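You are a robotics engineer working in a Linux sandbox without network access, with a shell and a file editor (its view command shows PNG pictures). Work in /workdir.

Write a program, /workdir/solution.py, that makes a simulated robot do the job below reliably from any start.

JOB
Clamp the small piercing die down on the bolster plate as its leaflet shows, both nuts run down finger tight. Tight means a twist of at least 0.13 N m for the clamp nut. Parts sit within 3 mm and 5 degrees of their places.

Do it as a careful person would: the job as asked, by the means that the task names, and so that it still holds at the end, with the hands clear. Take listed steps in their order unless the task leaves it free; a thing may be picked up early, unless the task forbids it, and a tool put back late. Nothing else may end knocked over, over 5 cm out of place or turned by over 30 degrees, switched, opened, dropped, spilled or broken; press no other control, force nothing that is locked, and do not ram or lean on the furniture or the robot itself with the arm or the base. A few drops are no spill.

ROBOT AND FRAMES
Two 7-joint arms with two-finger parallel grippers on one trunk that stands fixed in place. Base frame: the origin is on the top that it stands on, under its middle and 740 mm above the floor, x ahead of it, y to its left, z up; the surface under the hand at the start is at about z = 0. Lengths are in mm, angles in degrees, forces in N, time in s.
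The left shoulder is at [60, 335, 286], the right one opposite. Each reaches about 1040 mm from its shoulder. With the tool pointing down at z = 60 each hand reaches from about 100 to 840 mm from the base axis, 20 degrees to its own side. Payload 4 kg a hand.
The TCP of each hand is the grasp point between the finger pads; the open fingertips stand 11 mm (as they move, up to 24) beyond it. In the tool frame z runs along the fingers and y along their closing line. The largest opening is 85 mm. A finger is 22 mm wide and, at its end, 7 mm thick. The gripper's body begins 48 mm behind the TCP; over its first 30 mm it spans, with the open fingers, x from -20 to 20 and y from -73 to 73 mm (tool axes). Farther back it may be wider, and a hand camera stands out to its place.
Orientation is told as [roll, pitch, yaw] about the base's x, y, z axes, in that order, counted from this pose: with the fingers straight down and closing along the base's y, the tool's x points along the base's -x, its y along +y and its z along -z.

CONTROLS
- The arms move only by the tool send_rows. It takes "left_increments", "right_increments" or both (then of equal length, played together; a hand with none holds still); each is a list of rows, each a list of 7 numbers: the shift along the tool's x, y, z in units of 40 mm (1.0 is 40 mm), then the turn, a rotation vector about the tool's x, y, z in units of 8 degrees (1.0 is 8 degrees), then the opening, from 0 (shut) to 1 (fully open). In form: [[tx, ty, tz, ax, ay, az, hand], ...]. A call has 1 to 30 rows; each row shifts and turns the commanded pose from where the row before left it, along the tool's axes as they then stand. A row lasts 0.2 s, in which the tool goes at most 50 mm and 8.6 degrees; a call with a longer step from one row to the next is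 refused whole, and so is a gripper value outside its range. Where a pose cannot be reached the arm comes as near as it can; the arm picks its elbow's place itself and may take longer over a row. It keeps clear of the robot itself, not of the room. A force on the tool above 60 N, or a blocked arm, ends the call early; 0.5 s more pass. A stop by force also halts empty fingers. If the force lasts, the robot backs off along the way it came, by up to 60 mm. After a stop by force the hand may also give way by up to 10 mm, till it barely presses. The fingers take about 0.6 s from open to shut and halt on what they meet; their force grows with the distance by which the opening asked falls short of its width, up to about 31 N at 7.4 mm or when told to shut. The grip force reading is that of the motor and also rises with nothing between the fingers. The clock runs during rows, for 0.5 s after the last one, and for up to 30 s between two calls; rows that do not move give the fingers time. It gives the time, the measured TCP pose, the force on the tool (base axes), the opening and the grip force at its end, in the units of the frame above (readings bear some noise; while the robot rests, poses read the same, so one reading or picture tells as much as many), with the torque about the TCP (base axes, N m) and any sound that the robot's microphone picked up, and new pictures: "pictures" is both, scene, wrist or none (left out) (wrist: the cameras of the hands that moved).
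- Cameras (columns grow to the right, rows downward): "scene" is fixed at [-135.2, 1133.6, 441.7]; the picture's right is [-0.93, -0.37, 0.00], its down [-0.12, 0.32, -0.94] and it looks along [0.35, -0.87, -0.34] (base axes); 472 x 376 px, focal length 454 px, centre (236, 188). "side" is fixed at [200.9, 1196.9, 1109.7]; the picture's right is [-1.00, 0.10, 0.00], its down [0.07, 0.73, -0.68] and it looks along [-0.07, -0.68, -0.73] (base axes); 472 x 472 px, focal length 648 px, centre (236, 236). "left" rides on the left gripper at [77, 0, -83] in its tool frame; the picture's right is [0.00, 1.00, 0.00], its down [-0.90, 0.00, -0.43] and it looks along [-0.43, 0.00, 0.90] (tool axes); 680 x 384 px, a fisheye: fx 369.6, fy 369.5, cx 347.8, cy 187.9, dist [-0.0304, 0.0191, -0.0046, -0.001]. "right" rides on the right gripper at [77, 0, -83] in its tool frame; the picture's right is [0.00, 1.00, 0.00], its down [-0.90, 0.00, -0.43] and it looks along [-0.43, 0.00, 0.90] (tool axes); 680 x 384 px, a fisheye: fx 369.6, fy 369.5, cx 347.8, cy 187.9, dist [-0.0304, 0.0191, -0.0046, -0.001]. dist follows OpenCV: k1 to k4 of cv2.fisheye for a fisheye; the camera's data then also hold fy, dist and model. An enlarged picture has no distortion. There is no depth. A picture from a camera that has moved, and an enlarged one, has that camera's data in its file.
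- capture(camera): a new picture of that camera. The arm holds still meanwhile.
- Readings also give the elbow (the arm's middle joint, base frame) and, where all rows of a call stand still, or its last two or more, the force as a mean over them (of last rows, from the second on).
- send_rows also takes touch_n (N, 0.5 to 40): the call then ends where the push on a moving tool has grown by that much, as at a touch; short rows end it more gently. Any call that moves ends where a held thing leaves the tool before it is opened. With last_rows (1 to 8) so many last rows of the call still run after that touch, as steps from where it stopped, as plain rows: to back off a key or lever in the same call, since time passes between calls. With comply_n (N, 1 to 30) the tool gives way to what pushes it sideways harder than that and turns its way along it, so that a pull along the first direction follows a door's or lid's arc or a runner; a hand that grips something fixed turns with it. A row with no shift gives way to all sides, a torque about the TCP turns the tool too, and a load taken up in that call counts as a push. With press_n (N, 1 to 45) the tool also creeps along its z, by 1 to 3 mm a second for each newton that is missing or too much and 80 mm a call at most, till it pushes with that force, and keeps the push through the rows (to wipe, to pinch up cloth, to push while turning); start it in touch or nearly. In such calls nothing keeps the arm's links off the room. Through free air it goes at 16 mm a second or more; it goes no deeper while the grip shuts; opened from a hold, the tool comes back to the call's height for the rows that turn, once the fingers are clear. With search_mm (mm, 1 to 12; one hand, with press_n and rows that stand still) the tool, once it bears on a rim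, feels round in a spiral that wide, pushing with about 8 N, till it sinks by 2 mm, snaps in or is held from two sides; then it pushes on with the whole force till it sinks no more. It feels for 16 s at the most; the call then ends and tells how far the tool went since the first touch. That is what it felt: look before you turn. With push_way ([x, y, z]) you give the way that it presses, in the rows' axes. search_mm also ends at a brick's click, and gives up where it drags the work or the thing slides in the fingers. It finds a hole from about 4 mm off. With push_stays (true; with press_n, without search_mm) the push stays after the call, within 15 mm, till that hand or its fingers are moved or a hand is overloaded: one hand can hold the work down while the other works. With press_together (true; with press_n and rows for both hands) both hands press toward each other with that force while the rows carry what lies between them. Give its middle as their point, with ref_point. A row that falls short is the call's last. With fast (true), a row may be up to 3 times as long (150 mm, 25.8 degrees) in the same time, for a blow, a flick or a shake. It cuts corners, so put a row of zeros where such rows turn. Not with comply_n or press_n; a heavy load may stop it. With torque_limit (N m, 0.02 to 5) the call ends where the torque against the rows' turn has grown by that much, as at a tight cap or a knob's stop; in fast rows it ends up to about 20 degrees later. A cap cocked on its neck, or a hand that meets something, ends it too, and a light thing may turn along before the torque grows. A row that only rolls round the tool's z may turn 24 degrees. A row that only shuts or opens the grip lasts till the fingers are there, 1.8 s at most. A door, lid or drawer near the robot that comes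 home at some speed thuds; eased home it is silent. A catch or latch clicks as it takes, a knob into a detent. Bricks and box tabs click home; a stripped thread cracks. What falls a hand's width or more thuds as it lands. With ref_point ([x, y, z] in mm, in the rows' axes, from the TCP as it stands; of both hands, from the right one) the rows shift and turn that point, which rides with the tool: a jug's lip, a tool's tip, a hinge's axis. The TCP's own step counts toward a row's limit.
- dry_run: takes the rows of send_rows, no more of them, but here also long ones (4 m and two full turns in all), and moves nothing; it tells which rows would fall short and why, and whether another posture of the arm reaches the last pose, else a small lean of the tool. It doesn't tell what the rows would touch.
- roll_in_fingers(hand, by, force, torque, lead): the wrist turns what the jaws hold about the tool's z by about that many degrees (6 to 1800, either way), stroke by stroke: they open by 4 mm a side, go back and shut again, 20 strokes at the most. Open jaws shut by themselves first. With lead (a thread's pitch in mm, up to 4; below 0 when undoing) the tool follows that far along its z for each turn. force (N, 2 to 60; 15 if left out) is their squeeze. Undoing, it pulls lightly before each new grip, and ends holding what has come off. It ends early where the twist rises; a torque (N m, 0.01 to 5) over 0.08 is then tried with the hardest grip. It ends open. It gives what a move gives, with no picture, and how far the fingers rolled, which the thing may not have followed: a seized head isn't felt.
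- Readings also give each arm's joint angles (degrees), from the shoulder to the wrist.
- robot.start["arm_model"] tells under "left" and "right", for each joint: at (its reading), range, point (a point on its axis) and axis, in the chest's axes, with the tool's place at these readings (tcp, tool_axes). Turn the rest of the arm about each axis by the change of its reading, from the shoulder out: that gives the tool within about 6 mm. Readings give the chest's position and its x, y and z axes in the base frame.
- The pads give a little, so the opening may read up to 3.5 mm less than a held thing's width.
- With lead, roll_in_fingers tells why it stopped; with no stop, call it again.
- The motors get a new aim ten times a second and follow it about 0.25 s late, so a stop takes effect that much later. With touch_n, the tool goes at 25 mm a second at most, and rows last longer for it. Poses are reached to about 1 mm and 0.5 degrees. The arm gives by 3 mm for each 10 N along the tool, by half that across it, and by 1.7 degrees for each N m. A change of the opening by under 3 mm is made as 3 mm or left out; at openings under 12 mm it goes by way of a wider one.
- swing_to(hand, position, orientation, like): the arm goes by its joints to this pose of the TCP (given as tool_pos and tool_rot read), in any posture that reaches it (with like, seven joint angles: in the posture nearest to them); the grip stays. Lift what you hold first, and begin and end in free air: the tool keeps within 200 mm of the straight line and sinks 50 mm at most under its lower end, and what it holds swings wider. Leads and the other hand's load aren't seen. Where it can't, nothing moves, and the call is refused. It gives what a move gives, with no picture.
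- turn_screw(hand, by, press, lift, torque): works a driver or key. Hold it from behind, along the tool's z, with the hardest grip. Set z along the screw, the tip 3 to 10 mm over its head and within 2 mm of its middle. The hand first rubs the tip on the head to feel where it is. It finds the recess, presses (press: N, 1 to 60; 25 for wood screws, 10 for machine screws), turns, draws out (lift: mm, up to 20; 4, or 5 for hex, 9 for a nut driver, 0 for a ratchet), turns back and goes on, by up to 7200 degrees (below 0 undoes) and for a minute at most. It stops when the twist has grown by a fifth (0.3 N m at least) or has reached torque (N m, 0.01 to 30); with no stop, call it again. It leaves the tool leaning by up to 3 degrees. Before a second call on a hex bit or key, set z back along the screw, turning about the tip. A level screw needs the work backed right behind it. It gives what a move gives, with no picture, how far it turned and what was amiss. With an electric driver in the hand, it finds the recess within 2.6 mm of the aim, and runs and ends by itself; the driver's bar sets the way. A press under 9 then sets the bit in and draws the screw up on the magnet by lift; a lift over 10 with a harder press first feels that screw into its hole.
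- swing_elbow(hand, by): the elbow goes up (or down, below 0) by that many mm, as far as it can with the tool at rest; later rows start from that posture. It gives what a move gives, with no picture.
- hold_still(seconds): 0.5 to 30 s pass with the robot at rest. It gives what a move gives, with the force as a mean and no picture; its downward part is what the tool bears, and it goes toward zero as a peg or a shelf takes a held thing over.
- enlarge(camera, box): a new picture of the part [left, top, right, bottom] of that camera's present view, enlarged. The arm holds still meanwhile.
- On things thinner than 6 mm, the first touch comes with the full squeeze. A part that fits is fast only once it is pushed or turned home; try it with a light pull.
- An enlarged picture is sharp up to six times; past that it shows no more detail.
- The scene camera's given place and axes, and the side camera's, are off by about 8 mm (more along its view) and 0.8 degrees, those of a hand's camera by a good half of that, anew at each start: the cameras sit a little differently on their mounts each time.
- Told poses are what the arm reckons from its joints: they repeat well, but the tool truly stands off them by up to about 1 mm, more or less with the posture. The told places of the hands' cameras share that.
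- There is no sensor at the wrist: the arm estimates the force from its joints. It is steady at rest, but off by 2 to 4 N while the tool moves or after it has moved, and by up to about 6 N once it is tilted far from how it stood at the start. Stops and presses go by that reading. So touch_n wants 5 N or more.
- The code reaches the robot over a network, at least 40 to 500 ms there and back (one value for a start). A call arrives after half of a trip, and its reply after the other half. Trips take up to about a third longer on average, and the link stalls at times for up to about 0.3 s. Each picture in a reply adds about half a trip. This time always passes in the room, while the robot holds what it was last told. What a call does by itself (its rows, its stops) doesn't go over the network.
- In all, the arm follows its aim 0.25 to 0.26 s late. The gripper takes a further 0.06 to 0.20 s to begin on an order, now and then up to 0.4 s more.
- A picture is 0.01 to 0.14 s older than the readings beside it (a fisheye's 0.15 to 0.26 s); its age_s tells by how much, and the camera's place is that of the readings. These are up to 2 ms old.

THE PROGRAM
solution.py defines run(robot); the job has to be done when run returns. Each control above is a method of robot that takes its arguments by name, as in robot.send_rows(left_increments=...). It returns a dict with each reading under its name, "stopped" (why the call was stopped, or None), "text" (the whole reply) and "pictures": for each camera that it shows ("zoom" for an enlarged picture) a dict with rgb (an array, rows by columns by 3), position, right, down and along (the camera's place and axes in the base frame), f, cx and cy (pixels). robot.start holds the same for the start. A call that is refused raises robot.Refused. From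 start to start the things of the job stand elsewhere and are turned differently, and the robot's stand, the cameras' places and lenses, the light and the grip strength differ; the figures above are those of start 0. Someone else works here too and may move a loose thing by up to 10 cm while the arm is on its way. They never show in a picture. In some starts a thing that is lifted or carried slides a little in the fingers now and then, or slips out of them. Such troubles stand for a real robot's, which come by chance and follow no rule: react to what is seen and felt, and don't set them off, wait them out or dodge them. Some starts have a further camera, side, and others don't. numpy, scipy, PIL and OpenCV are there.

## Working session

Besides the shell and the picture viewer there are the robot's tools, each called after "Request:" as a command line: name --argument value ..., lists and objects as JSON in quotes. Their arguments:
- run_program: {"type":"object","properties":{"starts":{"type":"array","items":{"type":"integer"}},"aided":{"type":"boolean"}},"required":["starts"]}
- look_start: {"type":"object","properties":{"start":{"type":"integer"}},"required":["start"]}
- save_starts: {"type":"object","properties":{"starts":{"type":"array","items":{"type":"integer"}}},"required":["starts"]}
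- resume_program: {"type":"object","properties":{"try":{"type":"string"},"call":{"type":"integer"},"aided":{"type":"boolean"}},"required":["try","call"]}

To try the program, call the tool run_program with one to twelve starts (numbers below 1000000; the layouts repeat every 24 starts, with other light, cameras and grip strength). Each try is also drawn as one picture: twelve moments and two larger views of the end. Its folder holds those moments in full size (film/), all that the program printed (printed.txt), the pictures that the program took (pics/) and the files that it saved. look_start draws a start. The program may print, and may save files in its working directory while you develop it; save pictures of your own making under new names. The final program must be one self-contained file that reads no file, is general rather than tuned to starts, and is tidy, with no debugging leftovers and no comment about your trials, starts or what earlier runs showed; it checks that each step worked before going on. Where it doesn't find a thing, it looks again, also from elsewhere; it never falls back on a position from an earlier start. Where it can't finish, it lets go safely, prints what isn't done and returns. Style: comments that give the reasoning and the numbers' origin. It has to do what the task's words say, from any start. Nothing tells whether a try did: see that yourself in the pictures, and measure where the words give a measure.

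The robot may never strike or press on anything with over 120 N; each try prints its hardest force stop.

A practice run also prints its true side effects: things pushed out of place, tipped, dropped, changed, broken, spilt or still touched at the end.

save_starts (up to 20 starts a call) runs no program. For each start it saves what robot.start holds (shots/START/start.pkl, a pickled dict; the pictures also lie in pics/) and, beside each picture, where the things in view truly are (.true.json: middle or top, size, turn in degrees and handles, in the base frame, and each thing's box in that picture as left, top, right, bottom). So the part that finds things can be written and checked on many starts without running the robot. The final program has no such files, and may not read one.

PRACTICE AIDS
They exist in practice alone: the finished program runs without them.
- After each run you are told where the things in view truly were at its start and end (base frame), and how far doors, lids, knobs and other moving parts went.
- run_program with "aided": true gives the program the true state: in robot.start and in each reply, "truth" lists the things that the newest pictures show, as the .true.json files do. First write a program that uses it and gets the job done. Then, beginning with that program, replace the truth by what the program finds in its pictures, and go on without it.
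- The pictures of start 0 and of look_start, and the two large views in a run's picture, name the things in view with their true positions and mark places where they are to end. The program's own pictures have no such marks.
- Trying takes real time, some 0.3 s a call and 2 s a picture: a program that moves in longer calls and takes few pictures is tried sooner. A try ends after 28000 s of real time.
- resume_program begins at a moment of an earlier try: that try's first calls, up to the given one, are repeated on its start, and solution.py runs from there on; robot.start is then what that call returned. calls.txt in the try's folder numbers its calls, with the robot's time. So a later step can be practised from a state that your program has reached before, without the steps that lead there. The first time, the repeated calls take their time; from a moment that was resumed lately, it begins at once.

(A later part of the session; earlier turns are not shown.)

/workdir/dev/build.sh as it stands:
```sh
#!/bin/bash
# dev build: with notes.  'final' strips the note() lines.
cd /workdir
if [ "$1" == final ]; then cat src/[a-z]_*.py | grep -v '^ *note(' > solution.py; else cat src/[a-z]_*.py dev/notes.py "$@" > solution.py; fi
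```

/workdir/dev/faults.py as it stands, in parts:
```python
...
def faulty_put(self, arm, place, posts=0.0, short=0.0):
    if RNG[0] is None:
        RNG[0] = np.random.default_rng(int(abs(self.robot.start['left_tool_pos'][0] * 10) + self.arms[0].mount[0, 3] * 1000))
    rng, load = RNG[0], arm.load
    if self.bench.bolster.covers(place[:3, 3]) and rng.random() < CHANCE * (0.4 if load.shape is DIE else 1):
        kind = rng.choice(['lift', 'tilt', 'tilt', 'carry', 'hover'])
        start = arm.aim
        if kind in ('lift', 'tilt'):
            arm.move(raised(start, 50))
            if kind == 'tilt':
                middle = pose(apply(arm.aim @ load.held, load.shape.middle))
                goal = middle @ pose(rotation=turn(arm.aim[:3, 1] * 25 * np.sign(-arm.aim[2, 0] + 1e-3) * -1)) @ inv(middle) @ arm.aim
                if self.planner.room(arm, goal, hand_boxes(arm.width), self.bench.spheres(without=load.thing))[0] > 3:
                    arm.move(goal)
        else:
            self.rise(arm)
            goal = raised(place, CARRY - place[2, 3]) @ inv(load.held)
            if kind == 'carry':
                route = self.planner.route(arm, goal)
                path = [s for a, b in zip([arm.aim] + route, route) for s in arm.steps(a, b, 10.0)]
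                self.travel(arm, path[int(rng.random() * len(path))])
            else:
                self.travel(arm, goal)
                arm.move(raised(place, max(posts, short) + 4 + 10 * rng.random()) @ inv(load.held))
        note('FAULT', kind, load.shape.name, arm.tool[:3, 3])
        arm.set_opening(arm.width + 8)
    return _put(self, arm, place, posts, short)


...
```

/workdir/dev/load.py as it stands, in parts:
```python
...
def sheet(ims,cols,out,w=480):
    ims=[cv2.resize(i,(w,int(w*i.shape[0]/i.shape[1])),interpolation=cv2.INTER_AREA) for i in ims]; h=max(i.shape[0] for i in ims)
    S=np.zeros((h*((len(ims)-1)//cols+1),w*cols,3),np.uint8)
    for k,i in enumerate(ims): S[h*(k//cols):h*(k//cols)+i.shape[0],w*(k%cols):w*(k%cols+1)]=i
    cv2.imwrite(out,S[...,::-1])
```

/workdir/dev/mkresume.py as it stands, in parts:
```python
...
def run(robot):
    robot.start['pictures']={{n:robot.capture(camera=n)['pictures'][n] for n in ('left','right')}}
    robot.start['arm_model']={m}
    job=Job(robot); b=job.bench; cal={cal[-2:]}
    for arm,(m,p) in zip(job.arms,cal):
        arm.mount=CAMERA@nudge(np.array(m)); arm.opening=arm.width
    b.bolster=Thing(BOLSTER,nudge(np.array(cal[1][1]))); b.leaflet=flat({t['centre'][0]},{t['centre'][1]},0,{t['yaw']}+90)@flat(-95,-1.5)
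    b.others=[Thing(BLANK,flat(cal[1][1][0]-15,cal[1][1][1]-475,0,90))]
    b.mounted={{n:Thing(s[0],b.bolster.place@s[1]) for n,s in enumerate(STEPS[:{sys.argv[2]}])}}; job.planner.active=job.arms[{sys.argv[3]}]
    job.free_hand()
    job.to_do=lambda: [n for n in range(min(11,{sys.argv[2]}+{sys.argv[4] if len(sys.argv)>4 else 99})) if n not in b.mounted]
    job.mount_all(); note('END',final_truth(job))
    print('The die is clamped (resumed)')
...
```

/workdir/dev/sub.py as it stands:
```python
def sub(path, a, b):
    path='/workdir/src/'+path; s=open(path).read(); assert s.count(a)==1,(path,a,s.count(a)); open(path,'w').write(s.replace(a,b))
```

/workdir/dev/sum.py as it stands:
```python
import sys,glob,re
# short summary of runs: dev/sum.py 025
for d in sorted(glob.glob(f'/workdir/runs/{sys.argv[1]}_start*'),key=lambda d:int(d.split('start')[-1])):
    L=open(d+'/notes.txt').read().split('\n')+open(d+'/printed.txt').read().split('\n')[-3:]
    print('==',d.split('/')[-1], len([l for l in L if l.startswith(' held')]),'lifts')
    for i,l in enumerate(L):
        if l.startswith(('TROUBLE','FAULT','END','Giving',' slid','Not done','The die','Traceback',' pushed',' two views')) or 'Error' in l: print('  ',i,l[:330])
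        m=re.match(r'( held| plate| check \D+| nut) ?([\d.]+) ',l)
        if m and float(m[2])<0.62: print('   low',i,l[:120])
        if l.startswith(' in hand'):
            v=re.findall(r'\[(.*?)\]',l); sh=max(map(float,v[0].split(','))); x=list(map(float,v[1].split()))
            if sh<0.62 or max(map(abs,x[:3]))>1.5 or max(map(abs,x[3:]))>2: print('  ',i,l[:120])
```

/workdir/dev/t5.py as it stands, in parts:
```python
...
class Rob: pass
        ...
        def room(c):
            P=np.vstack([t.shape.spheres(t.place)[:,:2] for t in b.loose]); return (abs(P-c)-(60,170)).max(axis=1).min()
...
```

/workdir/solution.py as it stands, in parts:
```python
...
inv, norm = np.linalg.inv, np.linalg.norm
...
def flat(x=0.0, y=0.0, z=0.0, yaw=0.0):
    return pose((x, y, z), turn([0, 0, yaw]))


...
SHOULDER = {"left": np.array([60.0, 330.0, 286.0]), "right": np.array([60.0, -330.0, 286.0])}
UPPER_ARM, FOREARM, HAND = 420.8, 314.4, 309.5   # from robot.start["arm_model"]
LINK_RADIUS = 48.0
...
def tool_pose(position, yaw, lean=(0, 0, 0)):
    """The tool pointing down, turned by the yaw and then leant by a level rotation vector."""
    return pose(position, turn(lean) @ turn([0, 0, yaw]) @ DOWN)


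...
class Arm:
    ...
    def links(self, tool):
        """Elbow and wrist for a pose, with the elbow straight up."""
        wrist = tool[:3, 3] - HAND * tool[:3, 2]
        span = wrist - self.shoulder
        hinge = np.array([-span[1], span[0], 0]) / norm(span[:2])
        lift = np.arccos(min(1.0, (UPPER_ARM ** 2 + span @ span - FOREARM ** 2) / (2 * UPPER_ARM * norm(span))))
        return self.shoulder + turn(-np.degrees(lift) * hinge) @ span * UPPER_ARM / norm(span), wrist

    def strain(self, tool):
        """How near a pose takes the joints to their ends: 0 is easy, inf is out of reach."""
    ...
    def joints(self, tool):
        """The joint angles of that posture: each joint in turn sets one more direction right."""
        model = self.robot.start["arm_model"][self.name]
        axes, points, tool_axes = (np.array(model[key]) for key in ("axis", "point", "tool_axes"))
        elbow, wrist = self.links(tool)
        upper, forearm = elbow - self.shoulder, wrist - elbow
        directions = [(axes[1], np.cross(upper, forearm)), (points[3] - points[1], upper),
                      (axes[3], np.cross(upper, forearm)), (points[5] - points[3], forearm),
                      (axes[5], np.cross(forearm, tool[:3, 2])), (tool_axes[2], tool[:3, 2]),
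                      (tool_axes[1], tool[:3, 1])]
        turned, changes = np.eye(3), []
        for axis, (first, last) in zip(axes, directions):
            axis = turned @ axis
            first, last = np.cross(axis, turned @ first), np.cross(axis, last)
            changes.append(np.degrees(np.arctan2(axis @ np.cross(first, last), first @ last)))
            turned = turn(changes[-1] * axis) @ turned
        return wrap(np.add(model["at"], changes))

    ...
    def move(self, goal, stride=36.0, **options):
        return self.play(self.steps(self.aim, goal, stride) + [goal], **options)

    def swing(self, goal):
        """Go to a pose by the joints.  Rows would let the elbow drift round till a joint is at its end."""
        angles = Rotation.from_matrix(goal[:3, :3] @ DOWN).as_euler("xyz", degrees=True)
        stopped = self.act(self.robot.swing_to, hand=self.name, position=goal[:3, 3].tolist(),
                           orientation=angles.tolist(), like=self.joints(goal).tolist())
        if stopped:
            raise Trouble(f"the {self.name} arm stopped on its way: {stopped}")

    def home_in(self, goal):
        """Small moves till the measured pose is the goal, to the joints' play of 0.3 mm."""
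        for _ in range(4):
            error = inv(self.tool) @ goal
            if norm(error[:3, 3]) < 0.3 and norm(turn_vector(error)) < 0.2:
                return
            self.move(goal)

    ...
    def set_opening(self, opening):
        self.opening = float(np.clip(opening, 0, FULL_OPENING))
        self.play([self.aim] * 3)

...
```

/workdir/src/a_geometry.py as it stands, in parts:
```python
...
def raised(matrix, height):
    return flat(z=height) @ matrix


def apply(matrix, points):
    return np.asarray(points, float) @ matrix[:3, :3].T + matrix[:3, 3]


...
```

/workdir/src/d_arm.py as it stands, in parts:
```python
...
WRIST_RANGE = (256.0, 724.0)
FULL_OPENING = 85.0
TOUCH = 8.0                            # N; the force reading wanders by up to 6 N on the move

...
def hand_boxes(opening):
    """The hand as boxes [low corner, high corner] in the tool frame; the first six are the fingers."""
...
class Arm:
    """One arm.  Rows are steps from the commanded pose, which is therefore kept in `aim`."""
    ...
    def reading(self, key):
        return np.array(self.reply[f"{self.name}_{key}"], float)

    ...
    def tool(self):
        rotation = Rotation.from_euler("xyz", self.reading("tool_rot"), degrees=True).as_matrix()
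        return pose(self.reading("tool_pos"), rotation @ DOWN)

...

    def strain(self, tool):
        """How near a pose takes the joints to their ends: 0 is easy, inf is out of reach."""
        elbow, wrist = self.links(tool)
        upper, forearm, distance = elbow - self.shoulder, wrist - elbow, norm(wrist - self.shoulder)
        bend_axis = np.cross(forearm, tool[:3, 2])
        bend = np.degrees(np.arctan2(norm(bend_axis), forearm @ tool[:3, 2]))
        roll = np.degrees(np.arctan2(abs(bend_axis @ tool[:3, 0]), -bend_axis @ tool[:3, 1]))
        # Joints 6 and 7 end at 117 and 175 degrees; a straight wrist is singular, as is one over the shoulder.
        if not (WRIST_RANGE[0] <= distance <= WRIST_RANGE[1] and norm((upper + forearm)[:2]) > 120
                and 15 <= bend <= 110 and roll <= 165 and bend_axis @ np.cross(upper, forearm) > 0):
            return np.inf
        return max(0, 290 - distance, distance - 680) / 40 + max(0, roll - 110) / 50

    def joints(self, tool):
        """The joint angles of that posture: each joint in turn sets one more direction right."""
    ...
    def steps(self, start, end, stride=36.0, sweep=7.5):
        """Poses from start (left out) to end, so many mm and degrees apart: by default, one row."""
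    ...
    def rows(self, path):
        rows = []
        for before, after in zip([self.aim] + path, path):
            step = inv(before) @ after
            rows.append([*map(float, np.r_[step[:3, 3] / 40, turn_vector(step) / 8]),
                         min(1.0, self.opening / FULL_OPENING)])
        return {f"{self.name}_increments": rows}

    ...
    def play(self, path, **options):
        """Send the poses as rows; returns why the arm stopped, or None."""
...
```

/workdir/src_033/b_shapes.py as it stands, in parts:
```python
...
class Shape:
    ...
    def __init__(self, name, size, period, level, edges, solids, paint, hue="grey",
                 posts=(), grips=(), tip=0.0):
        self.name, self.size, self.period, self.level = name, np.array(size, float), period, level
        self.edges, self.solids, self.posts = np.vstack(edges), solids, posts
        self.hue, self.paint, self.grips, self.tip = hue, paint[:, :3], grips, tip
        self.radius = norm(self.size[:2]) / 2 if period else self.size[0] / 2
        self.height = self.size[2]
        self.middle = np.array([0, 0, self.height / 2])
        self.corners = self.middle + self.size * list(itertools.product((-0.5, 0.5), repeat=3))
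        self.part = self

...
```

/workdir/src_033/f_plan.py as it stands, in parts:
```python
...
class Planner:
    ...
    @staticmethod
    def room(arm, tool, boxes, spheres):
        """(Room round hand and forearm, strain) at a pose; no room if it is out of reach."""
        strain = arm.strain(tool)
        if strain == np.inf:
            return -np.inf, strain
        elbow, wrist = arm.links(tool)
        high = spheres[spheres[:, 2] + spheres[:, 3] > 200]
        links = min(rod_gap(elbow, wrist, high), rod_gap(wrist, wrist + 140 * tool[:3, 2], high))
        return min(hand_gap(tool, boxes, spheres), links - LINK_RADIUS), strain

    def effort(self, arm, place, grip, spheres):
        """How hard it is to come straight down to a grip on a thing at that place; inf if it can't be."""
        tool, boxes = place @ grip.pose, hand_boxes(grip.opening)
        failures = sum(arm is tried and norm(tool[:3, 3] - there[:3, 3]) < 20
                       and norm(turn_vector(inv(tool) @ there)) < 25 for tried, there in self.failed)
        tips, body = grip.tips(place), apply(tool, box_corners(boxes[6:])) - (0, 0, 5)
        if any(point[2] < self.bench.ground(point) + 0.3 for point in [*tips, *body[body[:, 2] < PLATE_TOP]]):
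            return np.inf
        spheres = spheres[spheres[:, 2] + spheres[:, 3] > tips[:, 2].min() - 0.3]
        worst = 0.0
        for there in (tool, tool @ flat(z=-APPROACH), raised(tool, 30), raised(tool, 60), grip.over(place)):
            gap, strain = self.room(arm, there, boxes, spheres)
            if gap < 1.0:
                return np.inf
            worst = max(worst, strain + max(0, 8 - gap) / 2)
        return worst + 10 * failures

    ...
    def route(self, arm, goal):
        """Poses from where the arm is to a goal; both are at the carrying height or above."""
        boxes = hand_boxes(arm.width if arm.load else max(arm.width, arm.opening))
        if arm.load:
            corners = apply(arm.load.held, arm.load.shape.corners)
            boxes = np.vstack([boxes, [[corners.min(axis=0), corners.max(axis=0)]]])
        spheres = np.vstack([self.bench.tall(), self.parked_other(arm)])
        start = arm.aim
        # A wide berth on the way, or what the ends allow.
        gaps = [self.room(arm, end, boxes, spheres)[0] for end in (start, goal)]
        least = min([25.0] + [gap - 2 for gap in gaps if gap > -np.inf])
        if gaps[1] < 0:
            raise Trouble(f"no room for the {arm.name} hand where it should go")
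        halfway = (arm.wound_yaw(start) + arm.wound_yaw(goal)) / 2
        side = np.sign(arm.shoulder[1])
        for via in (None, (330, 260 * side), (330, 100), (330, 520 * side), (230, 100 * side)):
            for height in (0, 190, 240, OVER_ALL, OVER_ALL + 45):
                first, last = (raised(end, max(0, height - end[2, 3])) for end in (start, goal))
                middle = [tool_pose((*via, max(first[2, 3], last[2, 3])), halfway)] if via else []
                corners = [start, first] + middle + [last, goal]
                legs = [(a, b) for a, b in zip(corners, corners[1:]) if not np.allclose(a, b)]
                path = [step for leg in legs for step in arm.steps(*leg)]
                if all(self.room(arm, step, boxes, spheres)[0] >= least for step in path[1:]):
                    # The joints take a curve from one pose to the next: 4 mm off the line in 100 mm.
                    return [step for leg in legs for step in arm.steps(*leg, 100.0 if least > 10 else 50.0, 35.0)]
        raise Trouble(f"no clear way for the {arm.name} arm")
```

Request:
run_program --starts '[6,8]' --aided true

```text
start 6: the program ran to its end; ended at 1386 s after 676 calls; force stops 0; side effects: none; picture: runs/034_start6/film.png
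truly, at the start (base frame, mm): piercing die middle [178.0, 421.0, 15.0], turned 134.0 degrees; riser block middle [179.0, 274.0, 13.0], turned 93.0 degrees; heel block middle [544.0, 440.0, 19.0], turned -146.0 degrees; hairpin strap middle [455.0, 64.0, 6.0], turned -90.0 degrees; clamp washer middle [219.0, -27.0, 15.0], turned -54.0 degrees; riser block middle [300.0, 369.0, 13.0], turned -66.0 degrees; heel block middle [309.0, 449.0, 19.0], turned -52.0 degrees; hairpin strap middle [537.0, -119.0, 6.0], turned 94.0 degrees; clamp washer middle [250.0, -71.0, 15.0], turned -54.0 degrees; clamp nut middle [224.0, 114.0, 9.0], turned 134.0 degrees; clamp nut middle [436.0, -131.0, 9.0], turned 147.0 degrees; clamping leaflet middle [617.0, 178.0, 133.0], turned -91.0 degrees; washer rest middle [234.0, -49.0, 6.0], turned -54.0 degrees
truly, at the end (base frame, mm): piercing die middle [346.0, 170.0, 65.0], turned 90.0 degrees; riser block middle [346.0, 134.0, 37.0], turned -90.0 degrees; heel block middle [346.0, 310.0, 43.0], turned 31.0 degrees; hairpin strap middle [346.0, 272.0, 68.0], turned 90.0 degrees; clamp washer middle [346.0, 88.0, 77.0], turned 33.0 degrees; riser block middle [346.0, 207.0, 37.0], turned -90.0 degrees; heel block middle [346.0, 30.0, 43.0], turned 69.0 degrees; hairpin strap middle [346.0, 68.0, 68.0], turned -90.0 degrees; clamp washer middle [347.0, 252.0, 77.0], turned 38.0 degrees; clamp nut middle [346.0, 88.0, 89.0], turned -74.0 degrees; clamp nut middle [346.0, 252.0, 89.0], turned -134.0 degrees; die insert middle [226.0, -365.0, 7.0], turned -90.0 degrees; trial blank middle [331.0, -305.0, 40.0], turned -90.0 degrees; blank stand middle [346.0, -305.0, 20.0], turned -90.0 degrees; die insert middle [226.0, -285.0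, 7.0], turned 90.0 degrees; die insert middle [226.0, -795.0, 7.0], turned 90.0 degrees
Trying again: the right arm stopped as it rose: stopped in row 8 (right hand): the arm was blocked; the commanded pose is now the measured one.
Trying again: no clear way for the right arm.
The die is clamped: all parts are at their places and both nuts are tight.

start 8: the program ran to its end; ended at 1651 s after 807 calls; force stops 0; side effects: none; picture: runs/034_start8/film.png
truly, at the start (base frame, mm): piercing die middle [230.0, 476.0, 15.0], turned 59.0 degrees; riser block middle [509.0, 551.0, 13.0], turned 17.0 degrees; heel block middle [186.0, 305.0, 19.0], turned 99.0 degrees; hairpin strap middle [202.0, 96.0, 6.0], turned 96.0 degrees; clamp washer middle [356.0, -32.0, 15.0], turned -62.0 degrees; riser block middle [391.0, 544.0, 13.0], turned -38.0 degrees; heel block middle [251.0, 361.0, 19.0], turned -56.0 degrees; hairpin strap middle [129.0, -88.0, 6.0], turned -175.0 degrees; clamp washer middle [381.0, -80.0, 15.0], turned -62.0 degrees; clamp nut middle [136.0, 83.0, 9.0], turned -89.0 degrees; clamp nut middle [284.0, 5.0, 9.0], turned 45.0 degrees; clamping leaflet middle [553.0, 139.0, 133.0], turned -84.0 degrees; washer rest middle [369.0, -56.0, 6.0], turned -62.0 degrees; trial blank middle [331.0, -255.0, 40.0], turned -90.0 degrees; blank stand middle [346.0, -255.0, 20.0], turned -90.0 degrees
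truly, at the end (base frame, mm): piercing die middle [346.0, 219.0, 65.0], turned 90.0 degrees; riser block middle [346.0, 184.0, 37.0], turned 90.0 degrees; heel block middle [346.0, 80.0, 43.0], turned -171.0 degrees; hairpin strap middle [347.0, 118.0, 68.0], turned -90.0 degrees; clamp washer middle [346.0, 301.0, 77.0], turned 27.0 degrees; riser block middle [346.0, 256.0, 37.0], turned 90.0 degrees; heel block middle [346.0, 360.0, 43.0], turned 34.0 degrees; hairpin strap middle [347.0, 322.0, 68.0], turned 90.0 degrees; clamp washer middle [346.0, 137.0, 77.0], turned 27.0 degrees; clamp nut middle [346.0, 138.0, 89.0], turned 105.0 degrees; clamp nut middle [346.0, 302.0, 89.0], turned 108.0 degrees; die insert middle [226.0, -745.0, 7.0], turned 90.0 degrees; die insert middle [226.0, -315.0, 7.0], turned -90.0 degrees; trial blank middle [331.0, -255.0, 40.0], turned -90.0 degrees; stripper bar middle [361.0, -790.0, 5.0], turned 0.0 degrees; die leaflet middle [630.0, -530.0, 133.0], turned -90.0 degrees
Trying again: the riser block has slipped out of the fingers.
Trying again: the fingers shut to 0 mm at the riser block.
The die is clamped: all parts are at their places and both nuts are tight.
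```

```bash
cd /workdir && python3 dev/sum.py 034; grep -n -B8 -A8 "TROUBLE the right arm stopped" runs/034_start6/notes.txt | cut -c1-220; grep " check" runs/034_start*/notes.txt | cut -d: -f2 | tail -16
```

```text
== 034_start6 12 lifts
   15  two views False [0.72, 0.73, 0.55] [178.19 420.51  -2.71   0.38   0.01 134.13]
   46 TROUBLE the right arm stopped as it rose: stopped in row 8 (right hand): the arm was blocked; the commanded pose is now the measured one 343.9 [175.4 390.8  43.3] stopped in row 8 (right hand): the arm was blocked; the commanded pose is now the measured one [{'centre': [170.0, 391.0, 20.0], 'yaw': 134.0, 'tilt': 7, 'foot_top_z':
   47 TROUBLE no clear way for the right arm 353.0 [166.7 366.6 101.5] None [{'centre': [163.0, 371.0, 15.0], 'yaw': 134.0, 'tilt': 0, 'foot_top_z': [0.0, 29.0]}]
   low 114  plate 0.59 [ 0.08 -0.2   0.33] [-0.01  0.01 -0.14]
   177 END [('block', 346, 30, 43, 69, 0), ('block', 346, 134, 37, -90, 0), ('block', 346, 207, 37, -90, 0), ('block', 346, 310, 43, 31, 0), ('die', 346, 170, 65, 90, 0), ('nut', 346, 88, 89, -74, 0), ('nut', 346, 252, 89, -134, 0), ('strap', 346, 68, 68, -90, 0), ('strap', 346, 272, 68, 90, 0), ('washer', 346, 88, 77, 33, 0), ('washer
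   180 The die is clamped: all parts are at their places and both nuts are tight.
== 034_start8 14 lifts
   15  two views False [0.75, 0.76, 0.71] [230.28 476.22  -0.73  -0.22   0.09  58.93]
   18  two views False [0.9, 0.9, 0.9] [135.87  82.71  -0.5   -0.15   0.03   1.41]
   19  two views True [0.45, 0.43, 0.38] [137.29  79.03  12.45  -0.35   4.72 104.01]
   27  in hand [0.87, 0.81, 0.81, 0.08, 0.05] [-0.04 -0.09 -1.73 -0.43  0.   -0.  ] 67.9
   39 TROUBLE the riser block has slipped out of the fingers 315.5 [509.1 552.1 141.1] stopped in row 7 (left hand): the held thing left the tool; the commanded pose is now the measured one [{'centre': [521.0, 569.0, 11.0], 'yaw': -12.0, 'tilt': 90, 'foot_top_z': [0.0, 22.0]}, {'centre': [346.0, 256.0, 37.0], 'yaw': 90.0, 'tilt': 0, '
   42  two views True [0.72, 0.71, 0.71] [521.47 568.84  -0.13   0.18  -2.58  92.64]
   49 TROUBLE the fingers shut to 0 mm at the riser block 358.7 [523.4 568.8  24. ] None [{'centre': [547.0, 490.0, 11.0], 'yaw': 102.0, 'tilt': 90, 'foot_top_z': [0.0, 22.0]}, {'centre': [346.0, 256.0, 37.0], 'yaw': 90.0, 'tilt': 0, 'foot_top_z': [24.0, 50.0]}]
   55  two views False [0.3, 0.27, 0.22] [556.49 489.98  -1.15  -0.5   -1.35  92.84]
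   56  two views True [0.73, 0.72, 0.71] [547.37 490.16  -0.93   1.63  -2.81  92.21]
   low 106  plate 0.52 [ 1.49 -0.3   0.01] [-0.01 -0.04 -0.19]
   183  in hand [0.89, 0.85, 0.84, 0.41, 0.27] [-0.28  0.08 -3.57  0.   -0.07 -0.01] 18.9
   218 END [('block', 346, 80, 43, -171, 0), ('block', 346, 184, 37, 90, 0), ('block', 346, 256, 37, 90, 0), ('block', 346, 360, 43, 34, 0), ('die', 346, 219, 65, 90, 0), ('nut', 346, 138, 89, 105, 0), ('nut', 346, 302, 89, 108, 0), ('strap', 347, 118, 68, -90, 0), ('strap', 347, 322, 68, 90, 0), ('washer', 346, 137, 77, 27, 0), ('wash
   221 The die is clamped: all parts are at their places and both nuts are tight.
39- plate 0.78 [-0.18  0.23 -0.06] [-0.02  0.06 -0.02]
40- check riser block 0.86 [0.33 0.29 0.   0.   0.   0.02]
41-PLAN piercing die right transfer 0 2.95 50 20 0 0.0 [178.46 420.84  -0.  ] [346.28 170.22  50.03]
42-spot piercing die False [np.float64(-0.00036810147585519815)] [0.86, 0.35, 0.33] [0.79]
43-PLAN piercing die right transfer 0 2.99 50 20 0 0.0 [179.21 421.45  -0.  ] [346.28 170.22  50.03]
44- down None [-0.76 -0.49 -0.32  0.09  0.1   0.03] [ 1.  -0.2  0.6]
45- grip 50.0 50 [ 0.2  -0.36  0.35  0.19  0.1   0.03] [-0.6 -0.2  0.4]
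46- held 0.88 [-1.01  0.12  0.12 -0.   -0.   -0.04]
47:TROUBLE the right arm stopped as it rose: stopped in row 8 (right hand): the arm was blocked; the commanded pose is now the measured one 343.9 [175.4 390.8  43.3] stopped in row 8 (right hand): the arm was blocked; th
48-TROUBLE no clear way for the right arm 353.0 [166.7 366.6 101.5] None [{'centre': [163.0, 371.0, 15.0], 'yaw': 134.0, 'tilt': 0, 'foot_top_z': [0.0, 29.0]}]
49-spot piercing die False [np.float64(-0.0004204158504652611)] [0.22, 0.16, 0.15] []
50-stock piercing die False 1.61 [163.77 371.51  -0.  ] 133.48
51-PLAN piercing die left transfer 0 3.5 54 -35 0 0.0 [163.77 371.51  -0.  ] [346.28 170.22  50.03]
52-spot piercing die False [np.float64(-0.001153927206566152)] [0.73, 0.26, 0.24] [0.92]
53-PLAN piercing die left transfer 0 3.5 54 -35 0 0.0 [163.84 370.39  -0.  ] [346.28 170.22  50.03]
54- down None [-0.03  0.4   0.32  0.24  0.1  -0.37] [-0.4  0.6 -2.3]
55- grip 54.0 54 [-0.17 -0.67 -0.68  0.19 -0.1   0.12] [-0.5  0.1 -2.5]
 check hairpin strap 0.73 [ 0.22  0.14  0.   -0.   -0.   -0.11]
 check riser block 0.91 [-0.48  0.51 -0.    0.    0.   -0.1 ]
 check riser block 0.92 [-0.71  0.51 -0.    0.    0.   -0.15]
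 check piercing die 0.79 [-0.72 -0.25  0.   -0.    0.   -0.04]
 check heel block 0.98 [ 0.31  0.32  0.   -0.   -0.   -0.01]
 check heel block 0.94 [-0.07  0.56 -0.    0.   -0.    0.  ]
 check hairpin strap 0.74 [ 0.37 -0.48  0.   -0.   -0.   -0.08]
 check hairpin strap 0.92 [1.06 0.92 0.   0.   0.   0.1 ]
 check clamp washer 0.94 [-0.83  0.86 -0.    0.   -0.    0.  ]
 check clamp washer 0.94 [-0.47 -0.3   0.    0.    0.   -0.  ]
 check heel block 0.93 [ 0.23  0.18  0.   -0.   -0.   -0.  ]
 check heel block 0.92 [ 0.06  0.13  0.   -0.    0.   -0.  ]
 check hairpin strap 0.83 [ 0.57 -0.29  0.    0.    0.    0.14]
 check hairpin strap 0.75 [-0.44  0.72  0.   -0.   -0.    0.12]
 check heel block 0.93 [-0.67  0.32  0.   -0.    0.   -0.  ]
 check hairpin strap 0.73 [-0.06  0.94  0.   -0.   -0.    0.07]
```

```bash
cd /workdir && grep -n "" runs/034_start6/calls.txt | awk -F'[ :]+' '{print}' | grep -E " 3(2[0-9]|3[0-9]|4[0-9]|5[0-5])(\.[0-9])? ?s" | cut -c1-260 | head -40; head -3 runs/034_start6/calls.txt | cut -c1-200; ls runs/034_start6/film
```

```text
173:173 321.8 s swing_to
174:174 324.2 s swing_to
175:175 325.8 s send_rows
176:176 325.9 s enlarge
177:177 327.6 s swing_to
178:178 327.8 s dry_run
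179:179 329.6 s send_rows
180:180 330.6 s send_rows
181:181 331.7 s send_rows
182:182 332.7 s send_rows
183:183 333.8 s send_rows
184:184 335.8 s send_rows
185:185 336.8 s send_rows
186:186 337.9 s send_rows
187:187 338.9 s send_rows
188:188 340.0 s send_rows
189:189 341.4 s send_rows
190:190 341.5 s enlarge
191:191 343.9 s send_rows
192:192 344.1 s capture
193:193 346.7 s send_rows
194:194 349.0 s send_rows
195:195 350.4 s send_rows
196:196 353.0 s send_rows
197:197 353.2 s capture
198:198 354.9 s send_rows
1 8.1 s swing_to
2 15.4 s swing_to
3 20.3 s swing_to
00_0s.png
01_40s.png
02_81s.png
03_133s.png
04_225s.png
05_310s.png
06_430s.png
07_593s.png
08_771s.png
09_1020s.png
10_1245s.png
11_1386s.png
```

```bash
cd /workdir && cat > /tmp/tail.py <<'E'

def run(robot):
    r=robot.start
    print({k:v for k,v in r.items() if k.startswith('right') or k.startswith('left')})
    robot.capture(camera='scene')
    robot.enlarge(camera='scene',box=[100,0,400,300])
    try: robot.capture(camera='side')
    except robot.Refused: pass
    arm=Arm(robot,'right'); arm.opening=0
    print(robot.dry_run(**arm.rows(arm.steps(arm.aim,raised(arm.aim,123),18.0)))['text'])
    for k in range(4):
        print(arm.play([raised(arm.aim,8)]),arm.tool[:3,3],arm.reading('joint angles'),arm.reading('elbow'),arm.reading('force'))
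    print(arm.reply['text'])
E
cp /tmp/tail.py /tmp/tail_probe.py; dev/build.sh /tmp/tail.py
```

```text
(no output)
```

Request:
resume_program --try "034_start6" --call 190 --aided true

```text
start 6: the program ran to its end; ended at 346 s after 8 calls; force stops 0; side effects: cl die is still touched; picture: runs/035_start6/film.png
truly, at the start (base frame, mm): piercing die middle [178.0, 421.0, 15.0], turned 134.0 degrees; riser block middle [179.0, 274.0, 13.0], turned 93.0 degrees; heel block middle [544.0, 440.0, 19.0], turned -146.0 degrees; hairpin strap middle [455.0, 64.0, 6.0], turned -90.0 degrees; clamp washer middle [219.0, -27.0, 15.0], turned -54.0 degrees; riser block middle [300.0, 369.0, 13.0], turned -66.0 degrees; heel block middle [309.0, 449.0, 19.0], turned -52.0 degrees; hairpin strap middle [537.0, -119.0, 6.0], turned 94.0 degrees; clamp washer middle [250.0, -71.0, 15.0], turned -54.0 degrees; clamp nut middle [224.0, 114.0, 9.0], turned 134.0 degrees; clamp nut middle [436.0, -131.0, 9.0], turned 147.0 degrees; clamping leaflet middle [617.0, 178.0, 133.0], turned -91.0 degrees; washer rest middle [234.0, -49.0, 6.0], turned -54.0 degrees
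truly, at the end (base frame, mm): piercing die middle [176.0, 413.0, 15.0], turned 134.0 degrees; riser block middle [346.0, 134.0, 37.0], turned -90.0 degrees; heel block middle [544.0, 440.0, 19.0], turned -146.0 degrees; hairpin strap middle [455.0, 64.0, 6.0], turned -90.0 degrees; clamp washer middle [219.0, -27.0, 15.0], turned -54.0 degrees; riser block middle [346.0, 207.0, 37.0], turned -90.0 degrees; heel block middle [309.0, 449.0, 19.0], turned -52.0 degrees; hairpin strap middle [537.0, -119.0, 6.0], turned 94.0 degrees; clamp washer middle [250.0, -71.0, 15.0], turned -54.0 degrees; clamp nut middle [224.0, 114.0, 9.0], turned 134.0 degrees; clamp nut middle [436.0, -131.0, 9.0], turned 147.0 degrees
{'left_tool_pos': [149.8, 670.1, 305.1], 'left_tool_rot': [-0.1, 0.1, -105.0], 'left_force': [0.5, -1.4, -1.8], 'left_ft_torque': [0.41, -0.08, -0.01], 'left_width': 85.3, 'left_gripper_force': 0.1, 'left_joint angles': [-73.0, 6.7, 2.6, 99.7, -0.2, 73.5, 0.6], 'left_elbow': [68.9, 378.9, 704.1], 'right_tool_pos': [182.8, 417.1, 37.9], 'right_tool_rot': [-0.2, 20.1, -45.4], 'right_force': [-0.5, -0.4, 0.5], 'right_ft_torque': [0.09, -0.03, -0.06], 'right_width': 50.0, 'right_gripper_force': 21.8, 'right_joint angles': [73.1, 71.7, -1.5, 34.9, -17.9, 64.7, 67.6], 'right_elbow': [181.1, 51.0, 418.0]}
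every row is in reach
None [182.2 415.5  38. ] [ 73.2  71.9  -1.4  34.4 -17.7  65.5  67.4] [181.  51. 417.] [-1.1 -0.7 -6.3]
the arm fell short [181.6 413.1  38.1] [ 73.1  71.7  -1.6  34.7 -17.7  65.7  67.2] [180.8  50.8 417.9] [ 0.3  0.1 -6.8]
None [180.8 411.   38.6] [ 73.1  71.7  -1.5  34.5 -17.5  66.4  66.9] [180.8  50.8 417.9] [-0.6  0.4 -8. ]
stopped in row 1 (right hand): the arm was blocked; the commanded pose is now the measured one [181.  409.7  38.5] [ 73.1  71.8  -1.7  34.2 -17.2  66.8  66.6] [181.2  51.2 416.9] [0.4 0.1 1.5]
time_s: 346.3
left_tool_pos: [149.8, 670.2, 305.1]
left_tool_rot: [-0.1, 0.1, -105.0]
left_force: [0.5, -1.3, -2.0]
left_ft_torque: [0.39, -0.06, -0.02]
left_width: 85.3
left_gripper_force: 0.0
left_joint angles: [-73.0, 6.7, 2.6, 99.7, -0.2, 73.5, 0.6]
left_elbow: [68.9, 378.9, 704.1]
right_tool_pos: [181.0, 409.7, 38.5]
right_tool_rot: [-1.6, 19.0, -45.9]
right_force: [0.4, 0.1, 1.5]
right_ft_torque: [0.05, -0.16, 0.22]
right_width: 50.0
right_gripper_force: 21.6
right_joint angles: [73.1, 71.8, -1.7, 34.2, -17.2, 66.8, 66.6]
right_elbow: [181.2, 51.2, 416.9]
right joints allow a turn about the tool's z of: [250.0, -120.0]
chest position: [-0.2, -0.1, 285.7]
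chest axes: [[1.0, 0.0, 0.0], [0.0, 1.0, -0.0001], [0.0, 0.0001, 1.0]]
stops so far: 1
stopped in row 1 (right hand): the arm was blocked; the commanded pose is now the measured one
```

```bash
cd /workdir && ls runs/035_start6/pics | grep png; python3 - <<'E'
import glob,cv2,numpy as np
exec(open('dev/load.py').read())
sheet([cv2.imread(f)[...,::-1] for f in sorted(glob.glob('runs/035_start6/pics/*.png')) if 'left' not in f and 'right' not in f][-3:],3,'/tmp/a.png',560)
E
```

```text
224_zoom.png
225_scene.png
226_zoom.png
227_side.png
```

View /tmp/a.png

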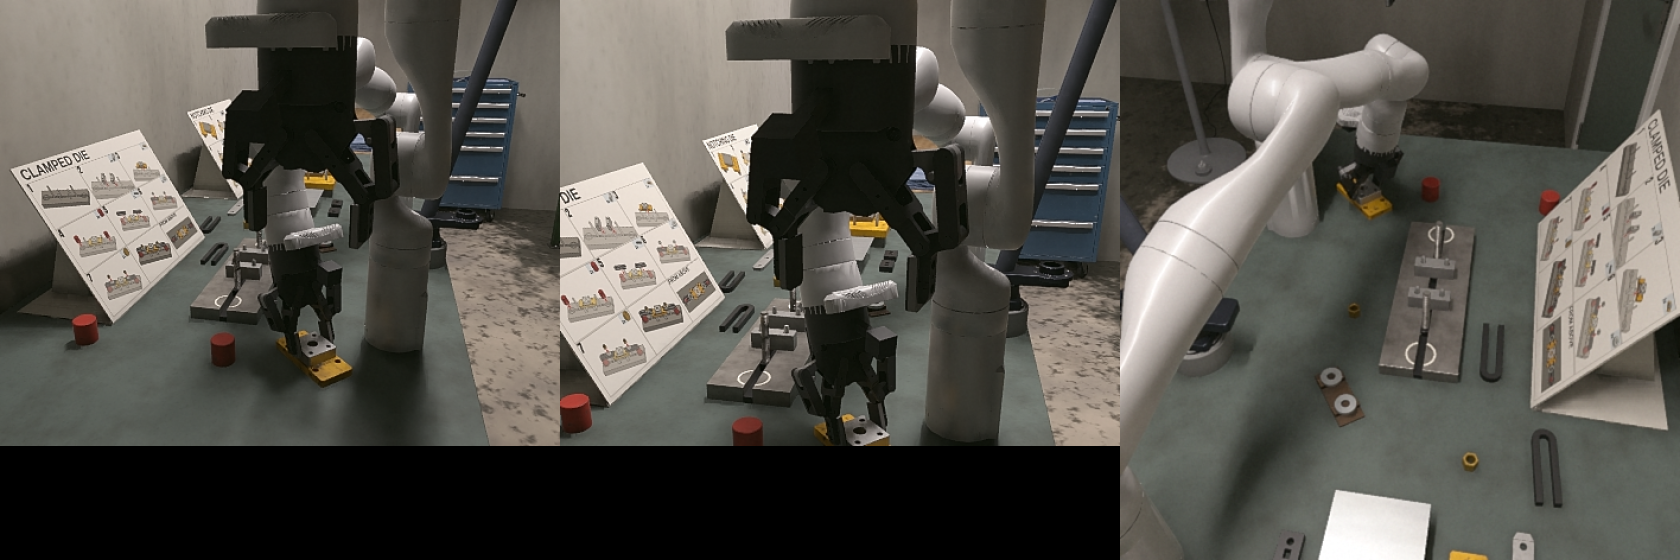

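```bash
cd /workdir && cat > /tmp/tail.py <<'E'

def moment(arm,kg):
    tool=arm.tool; e,w=arm.links(tool); s=arm.shoulder; d=(w-s)[:2]/norm((w-s)[:2])
    return round(9.81e-3*((1.18*(e-s)+0+ 0)[:2]@d*0+ (2.33*(0.51*(e-s))+1.61*((e-s)+0.5*(w-e))+2.38*((w-s)+0.51*(tool[:3,3]-w))+kg*(tool[:3,3]-s))[:2]@d),1)
def run(robot):
    arm=Arm(robot,'right'); g=arm.aim
    arm.set_opening(62)
    print('empty',arm.move(raised(g,40),stride=18.),arm.tool[:3,3],moment(arm,0))
    arm.move(g); arm.home_in(g); arm.set_opening(0)
    for k in range(5):
        here=flat(-4*k,-24*k)@g
        arm.move(here,stride=10.)
        why=arm.move(raised(here,20),stride=10.)
        r=robot.hold_still(seconds=1)
        print(k,why and why[:20],(arm.tool[:3,3]-here[:3,3]).round(1),r['right_force'],moment(arm,0),moment(arm,1))
        arm.aim=arm.tool; arm.move(here,stride=10.)
    arm.set_opening(62); arm.move(raised(arm.aim,120))
    for y,lean in ((440,20),(490,28),(530,35)):
        g=tool_pose((330,y-30,150),-100,(lean*.94,-lean*.33,0)); print(arm.strain(g),norm(arm.links(g)[1]-arm.shoulder))
        if arm.strain(g)<9:
            arm.swing(g); why=arm.move(raised(g,30),stride=18.); print('empty',why,(arm.tool[:3,3]-g[:3,3]).round(1),moment(arm,0))
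E
dev/build.sh /tmp/tail.py; python3 - <<'E'
import re
s=open('/workdir/solution.py').read()
import pickle,numpy as np
m=pickle.load(open('/workdir/shots/6/start.pkl','rb'))['arm_model']
m={a:{k:np.array(v).tolist() for k,v in d.items() if k in('at','point','axis','tool_axes')} for a,d in m.items() if a in ('left','right')}
s=s.replace("    arm=Arm(robot,'right'); g=arm.aim",f"    robot.start['arm_model']={m}\n    arm=Arm(robot,'right'); g=arm.aim")
open('/workdir/solution.py','w').write(s)
E
```

```text
(no output)
```

Request:
resume_program --try "034_start6" --call 190 --aided true

```text
start 6: the program ran to its end; ended at 396 s after 36 calls; force stops 0; side effects: none; picture: runs/036_start6/film.png
truly, at the start (base frame, mm): piercing die middle [178.0, 421.0, 15.0], turned 134.0 degrees; riser block middle [179.0, 274.0, 13.0], turned 93.0 degrees; heel block middle [544.0, 440.0, 19.0], turned -146.0 degrees; hairpin strap middle [455.0, 64.0, 6.0], turned -90.0 degrees; clamp washer middle [219.0, -27.0, 15.0], turned -54.0 degrees; riser block middle [300.0, 369.0, 13.0], turned -66.0 degrees; heel block middle [309.0, 449.0, 19.0], turned -52.0 degrees; hairpin strap middle [537.0, -119.0, 6.0], turned 94.0 degrees; clamp washer middle [250.0, -71.0, 15.0], turned -54.0 degrees; clamp nut middle [224.0, 114.0, 9.0], turned 134.0 degrees; clamp nut middle [436.0, -131.0, 9.0], turned 147.0 degrees; clamping leaflet middle [617.0, 178.0, 133.0], turned -91.0 degrees; washer rest middle [234.0, -49.0, 6.0], turned -54.0 degrees
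truly, at the end (base frame, mm): piercing die middle [189.0, 385.0, 15.0], turned 146.0 degrees; riser block middle [346.0, 134.0, 37.0], turned -90.0 degrees; heel block middle [544.0, 440.0, 19.0], turned -146.0 degrees; hairpin strap middle [455.0, 64.0, 6.0], turned -90.0 degrees; clamp washer middle [219.0, -27.0, 15.0], turned -54.0 degrees; riser block middle [346.0, 207.0, 37.0], turned -90.0 degrees; heel block middle [309.0, 449.0, 19.0], turned -52.0 degrees; hairpin strap middle [537.0, -119.0, 6.0], turned 94.0 degrees; clamp washer middle [250.0, -71.0, 15.0], turned -54.0 degrees; clamp nut middle [224.0, 114.0, 9.0], turned 134.0 degrees; clamp nut middle [436.0, -131.0, 9.0], turned 147.0 degrees; clamping leaflet middle [617.0, 178.0, 133.0], turned -91.0 degrees
empty None [183.8 417.6  78.1] 30.2
0 the arm fell short [-2.7 -5.8 -0.5] [0.3, 0.2, -3.2] 30.3 37.6
1 stopped in row 3 (ri [ 2.8  5.4 40.5] [0.0, -0.6, 1.1] 29.2 36.3
2 None [-0.8 -2.9 17.2] [0.3, 1.4, 15.9] 28.2 35.1
3 None [-0.8  0.2 18.5] [0.4, 0.2, 0.7] 27.2 33.8
4 None [ 0.   0.5 19.7] [-0.1, 0.0, 2.5] 26.2 32.6
0.4908325489712183 699.6333019588487
empty None [ 0.5  0.1 29.6] 29.8
0.5911196932455794 703.6447877298232
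empty None [ 0.8 -0.9 29.9] 30.6
0.6463316198154729 705.8532647926189
empty None [-0.2 -0.4 29.6] 31.3
```

```bash
cd /workdir && python3 - <<'E'
exec(open('dev/sub.py').read())
sub('b_shapes.py','''        self.height = self.size[2]
''','''        self.height = self.size[2]
        self.mass = 5.2e-6 * self.size.prod()           # kg: steel that fills two thirds of its box
''')
sub('d_arm.py','''FULL_OPENING = 85.0
''','''# The arm's own mass in kg, as if it sat at elbow, wrist and TCP, and the moment in N m up to
# which the shoulder lifts it and a load smoothly; it stalls at a tenth more.
MASSES, SHOULDER_MOMENT = (2.0, 2.0, 1.2), 33.5
FULL_OPENING = 85.0
''')
sub('d_arm.py','''    def strain(self, tool):
        """How near a pose takes the joints to their ends: 0 is easy, inf is out of reach."""''','''    def strain(self, tool, mass):
        """How near a pose with a load takes the joints to their limits: 0 is easy, inf is out of reach."""''')
sub('d_arm.py','''        # Joints 6 and 7 end''','''        levers = np.array([elbow, wrist, tool[:3, 3]])[:, :2] - self.shoulder[:2]
        moment = 9.81e-3 * norm(np.add(MASSES, (0, 0, mass)) @ levers)
        # Joints 6 and 7 end''')
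sub('d_arm.py','''                and 15 <= bend <= 110 and roll <= 165 and bend_axis @ np.cross(upper, forearm) > 0):
            return np.inf
        return max(0, 290 - distance, distance - 680) / 40 + max(0, roll - 110) / 50''','''                and 15 <= bend <= 110 and roll <= 165 and bend_axis @ np.cross(upper, forearm) > 0
                and moment <= SHOULDER_MOMENT):
            return np.inf
        return (max(0, 290 - distance, distance - 680) / 40 + max(0, roll - 110) / 50
                + max(0, moment + 3 - SHOULDER_MOMENT) / 2)''')
sub('f_plan.py','''    def room(arm, tool, boxes, spheres):
        """(Room round hand and forearm, strain) at a pose; no room if it is out of reach."""
        strain = arm.strain(tool)''','''    def room(arm, tool, boxes, spheres, mass):
        """(Room round hand and forearm, strain) at a pose with a load; no room if it is out of reach."""
        strain = arm.strain(tool, mass)''')
sub('f_plan.py','self.room(arm, there, boxes, spheres)','self.room(arm, there, boxes, spheres, grip.gives.mass)')
sub('f_plan.py','''        boxes = hand_boxes(arm.width if arm.load else max(arm.width, arm.opening))
        if arm.load:
            corners = apply(arm.load.held, arm.load.shape.corners)
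''','''        boxes, mass = hand_boxes(arm.width if arm.load else max(arm.width, arm.opening)), 0.0
        if arm.load:
            corners, mass = apply(arm.load.held, arm.load.shape.corners), arm.load.shape.mass
''')
sub('f_plan.py','self.room(arm, end, boxes, spheres)','self.room(arm, end, boxes, spheres, mass)')
sub('f_plan.py','self.room(arm, step, boxes, spheres)','self.room(arm, step, boxes, spheres, mass)')
E
sed -i 's/self.bench.spheres(without=load.thing))\[0\]/self.bench.spheres(without=load.thing), 0)[0]/' dev/faults.py
(python3 dev/t5.py $(seq 0 11) > /tmp/a.txt &  python3 dev/t5.py $(seq 12 23) > /tmp/b.txt; wait); cat /tmp/a.txt /tmp/b.txt | cut -c1-170
```

```text
0 risR risL/-10(1.5) dieL/-10 heeL/-10 heeL strL strR wasR(2.7)D wasRD nutR nutR 9s
1 risL risL/-35(6.3) dieL/-10 heeL heeR strR strR wasR(1.7)D wasRD nutR nutR/-35(7.3) STAGE nutL 27s
2 risR risR/20(7.6) dieL/-10(1.5) heeL/-10 heeR/-10(1.7) strR strL/-10(1.7) wasL(2.2)D wasLD nutR nutRa20(2.6) 5s
3 risL risL/-10 dieR heeL heeR strR strR wasR(1.8)D wasRD nutL nutL 4s
4 risR(1.7) risL/-10(4.3) dieL/-10 heeL heeL strL strR wasL(2.4)D wasLD nutL nutR 4s
5 risL(4.5) risL/-35(6.2) dieL/-10 heeL heeL strL strL wasL(2.4)D wasLD nutL nutR 5s
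6 risR/20(2.5) risR/10(2.4) dieL/-26(3.1) heeL heeL/-10 strL strL wasL(2.0)D wasLD nutL nutR 3s
7 risL risR(1.3) dieL/-20(2.5) heeL heeL strL strL wasL(1.7)D wasLD nutL nutLa10(1.2) 2s
8 risL risL dieL/-10 heeL/-20(2.0) heeR strL strL/-10 wasL(1.9)D wasLD nutL nutR 4s
9 risL risL dieL/-26(2.6) heeL heeL strL strR(1.2) wasL(2.8)D wasLD nutL nutR 4s
10 risL risL dieL/-10(1.8) heeL heeR strL strR wasL(2.6)D wasLD nutL nutL 7s
11 risR(2.1) risR/10(3.3) dieL heeL heeR strL strL wasL(1.7)D wasLD nutL nutR 5s
12 risL risR/-10(1.6) dieL heeL heeL strR/-10(2.4) strR/-26(8.3) wasL(2.4)D wasL/-10(1.6)D nutL nutLa-20(4.1) 6s
13 risL risR dieL heeL heeR/20(2.6) strL strR wasL(2.2)D wasLD nutR(1.5) nutR 6s
14 risL/-10(1.5) risR/10(4.1) dieR heeL/-10(1.5) heeR/-20(2.5) strR strR wasR(2.1)D wasR/-10D nutR nutR 4s
15 risL risR/10(2.0) dieL/-26(3.5) heeL heeL strL strL wasL(2.3)D wasLD nutL nutR 4s
16 risL/-10(1.5) risL/-35(8.3) dieR/-10(1.7) heeR heeL/-10(1.5) strR strR wasL(3.0)D wasLD nutL nutRa-10(2.0) 7s
17 risL risL/-35(5.5) dieR/10(2.4) heeL heeR/20(2.6) strL strL(2.3) wasL(1.9)D wasLD nutL nutL 5s
18 risL/-10(1.5) risL/-10(1.6) dieR heeR heeL strL strL wasL(2.3)D wasLD nutL nutR/-10a10(4.6) STAGE nutR 12s
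19 risL risL/-35(5.9) dieL/-26(3.3) heeL heeL/-10 strL strR wasL(2.4)D wasLD nutL nutL 4s
20 risR risL/-35(6.0) dieL/-10 heeL heeL strL strL wasL(2.1)D wasLD nutR nutR 3s
21 risR risL dieL/-26(2.6) heeL heeL strL strL/-10 wasL(2.0)D wasLD nutL nutL 2s
22 risL risL dieL/-20(2.5) heeL heeR/10(1.5) strL strL wasL(1.9)D wasRD nutL nutL 6s
23 risR risR/-35(6.0) dieL heeL heeL/-10 strL strR wasL(2.5)D wasLD nutL nutR 6s
```

```bash
cd /workdir && dev/build.sh dev/faults.py
```

```text
(no output)
```

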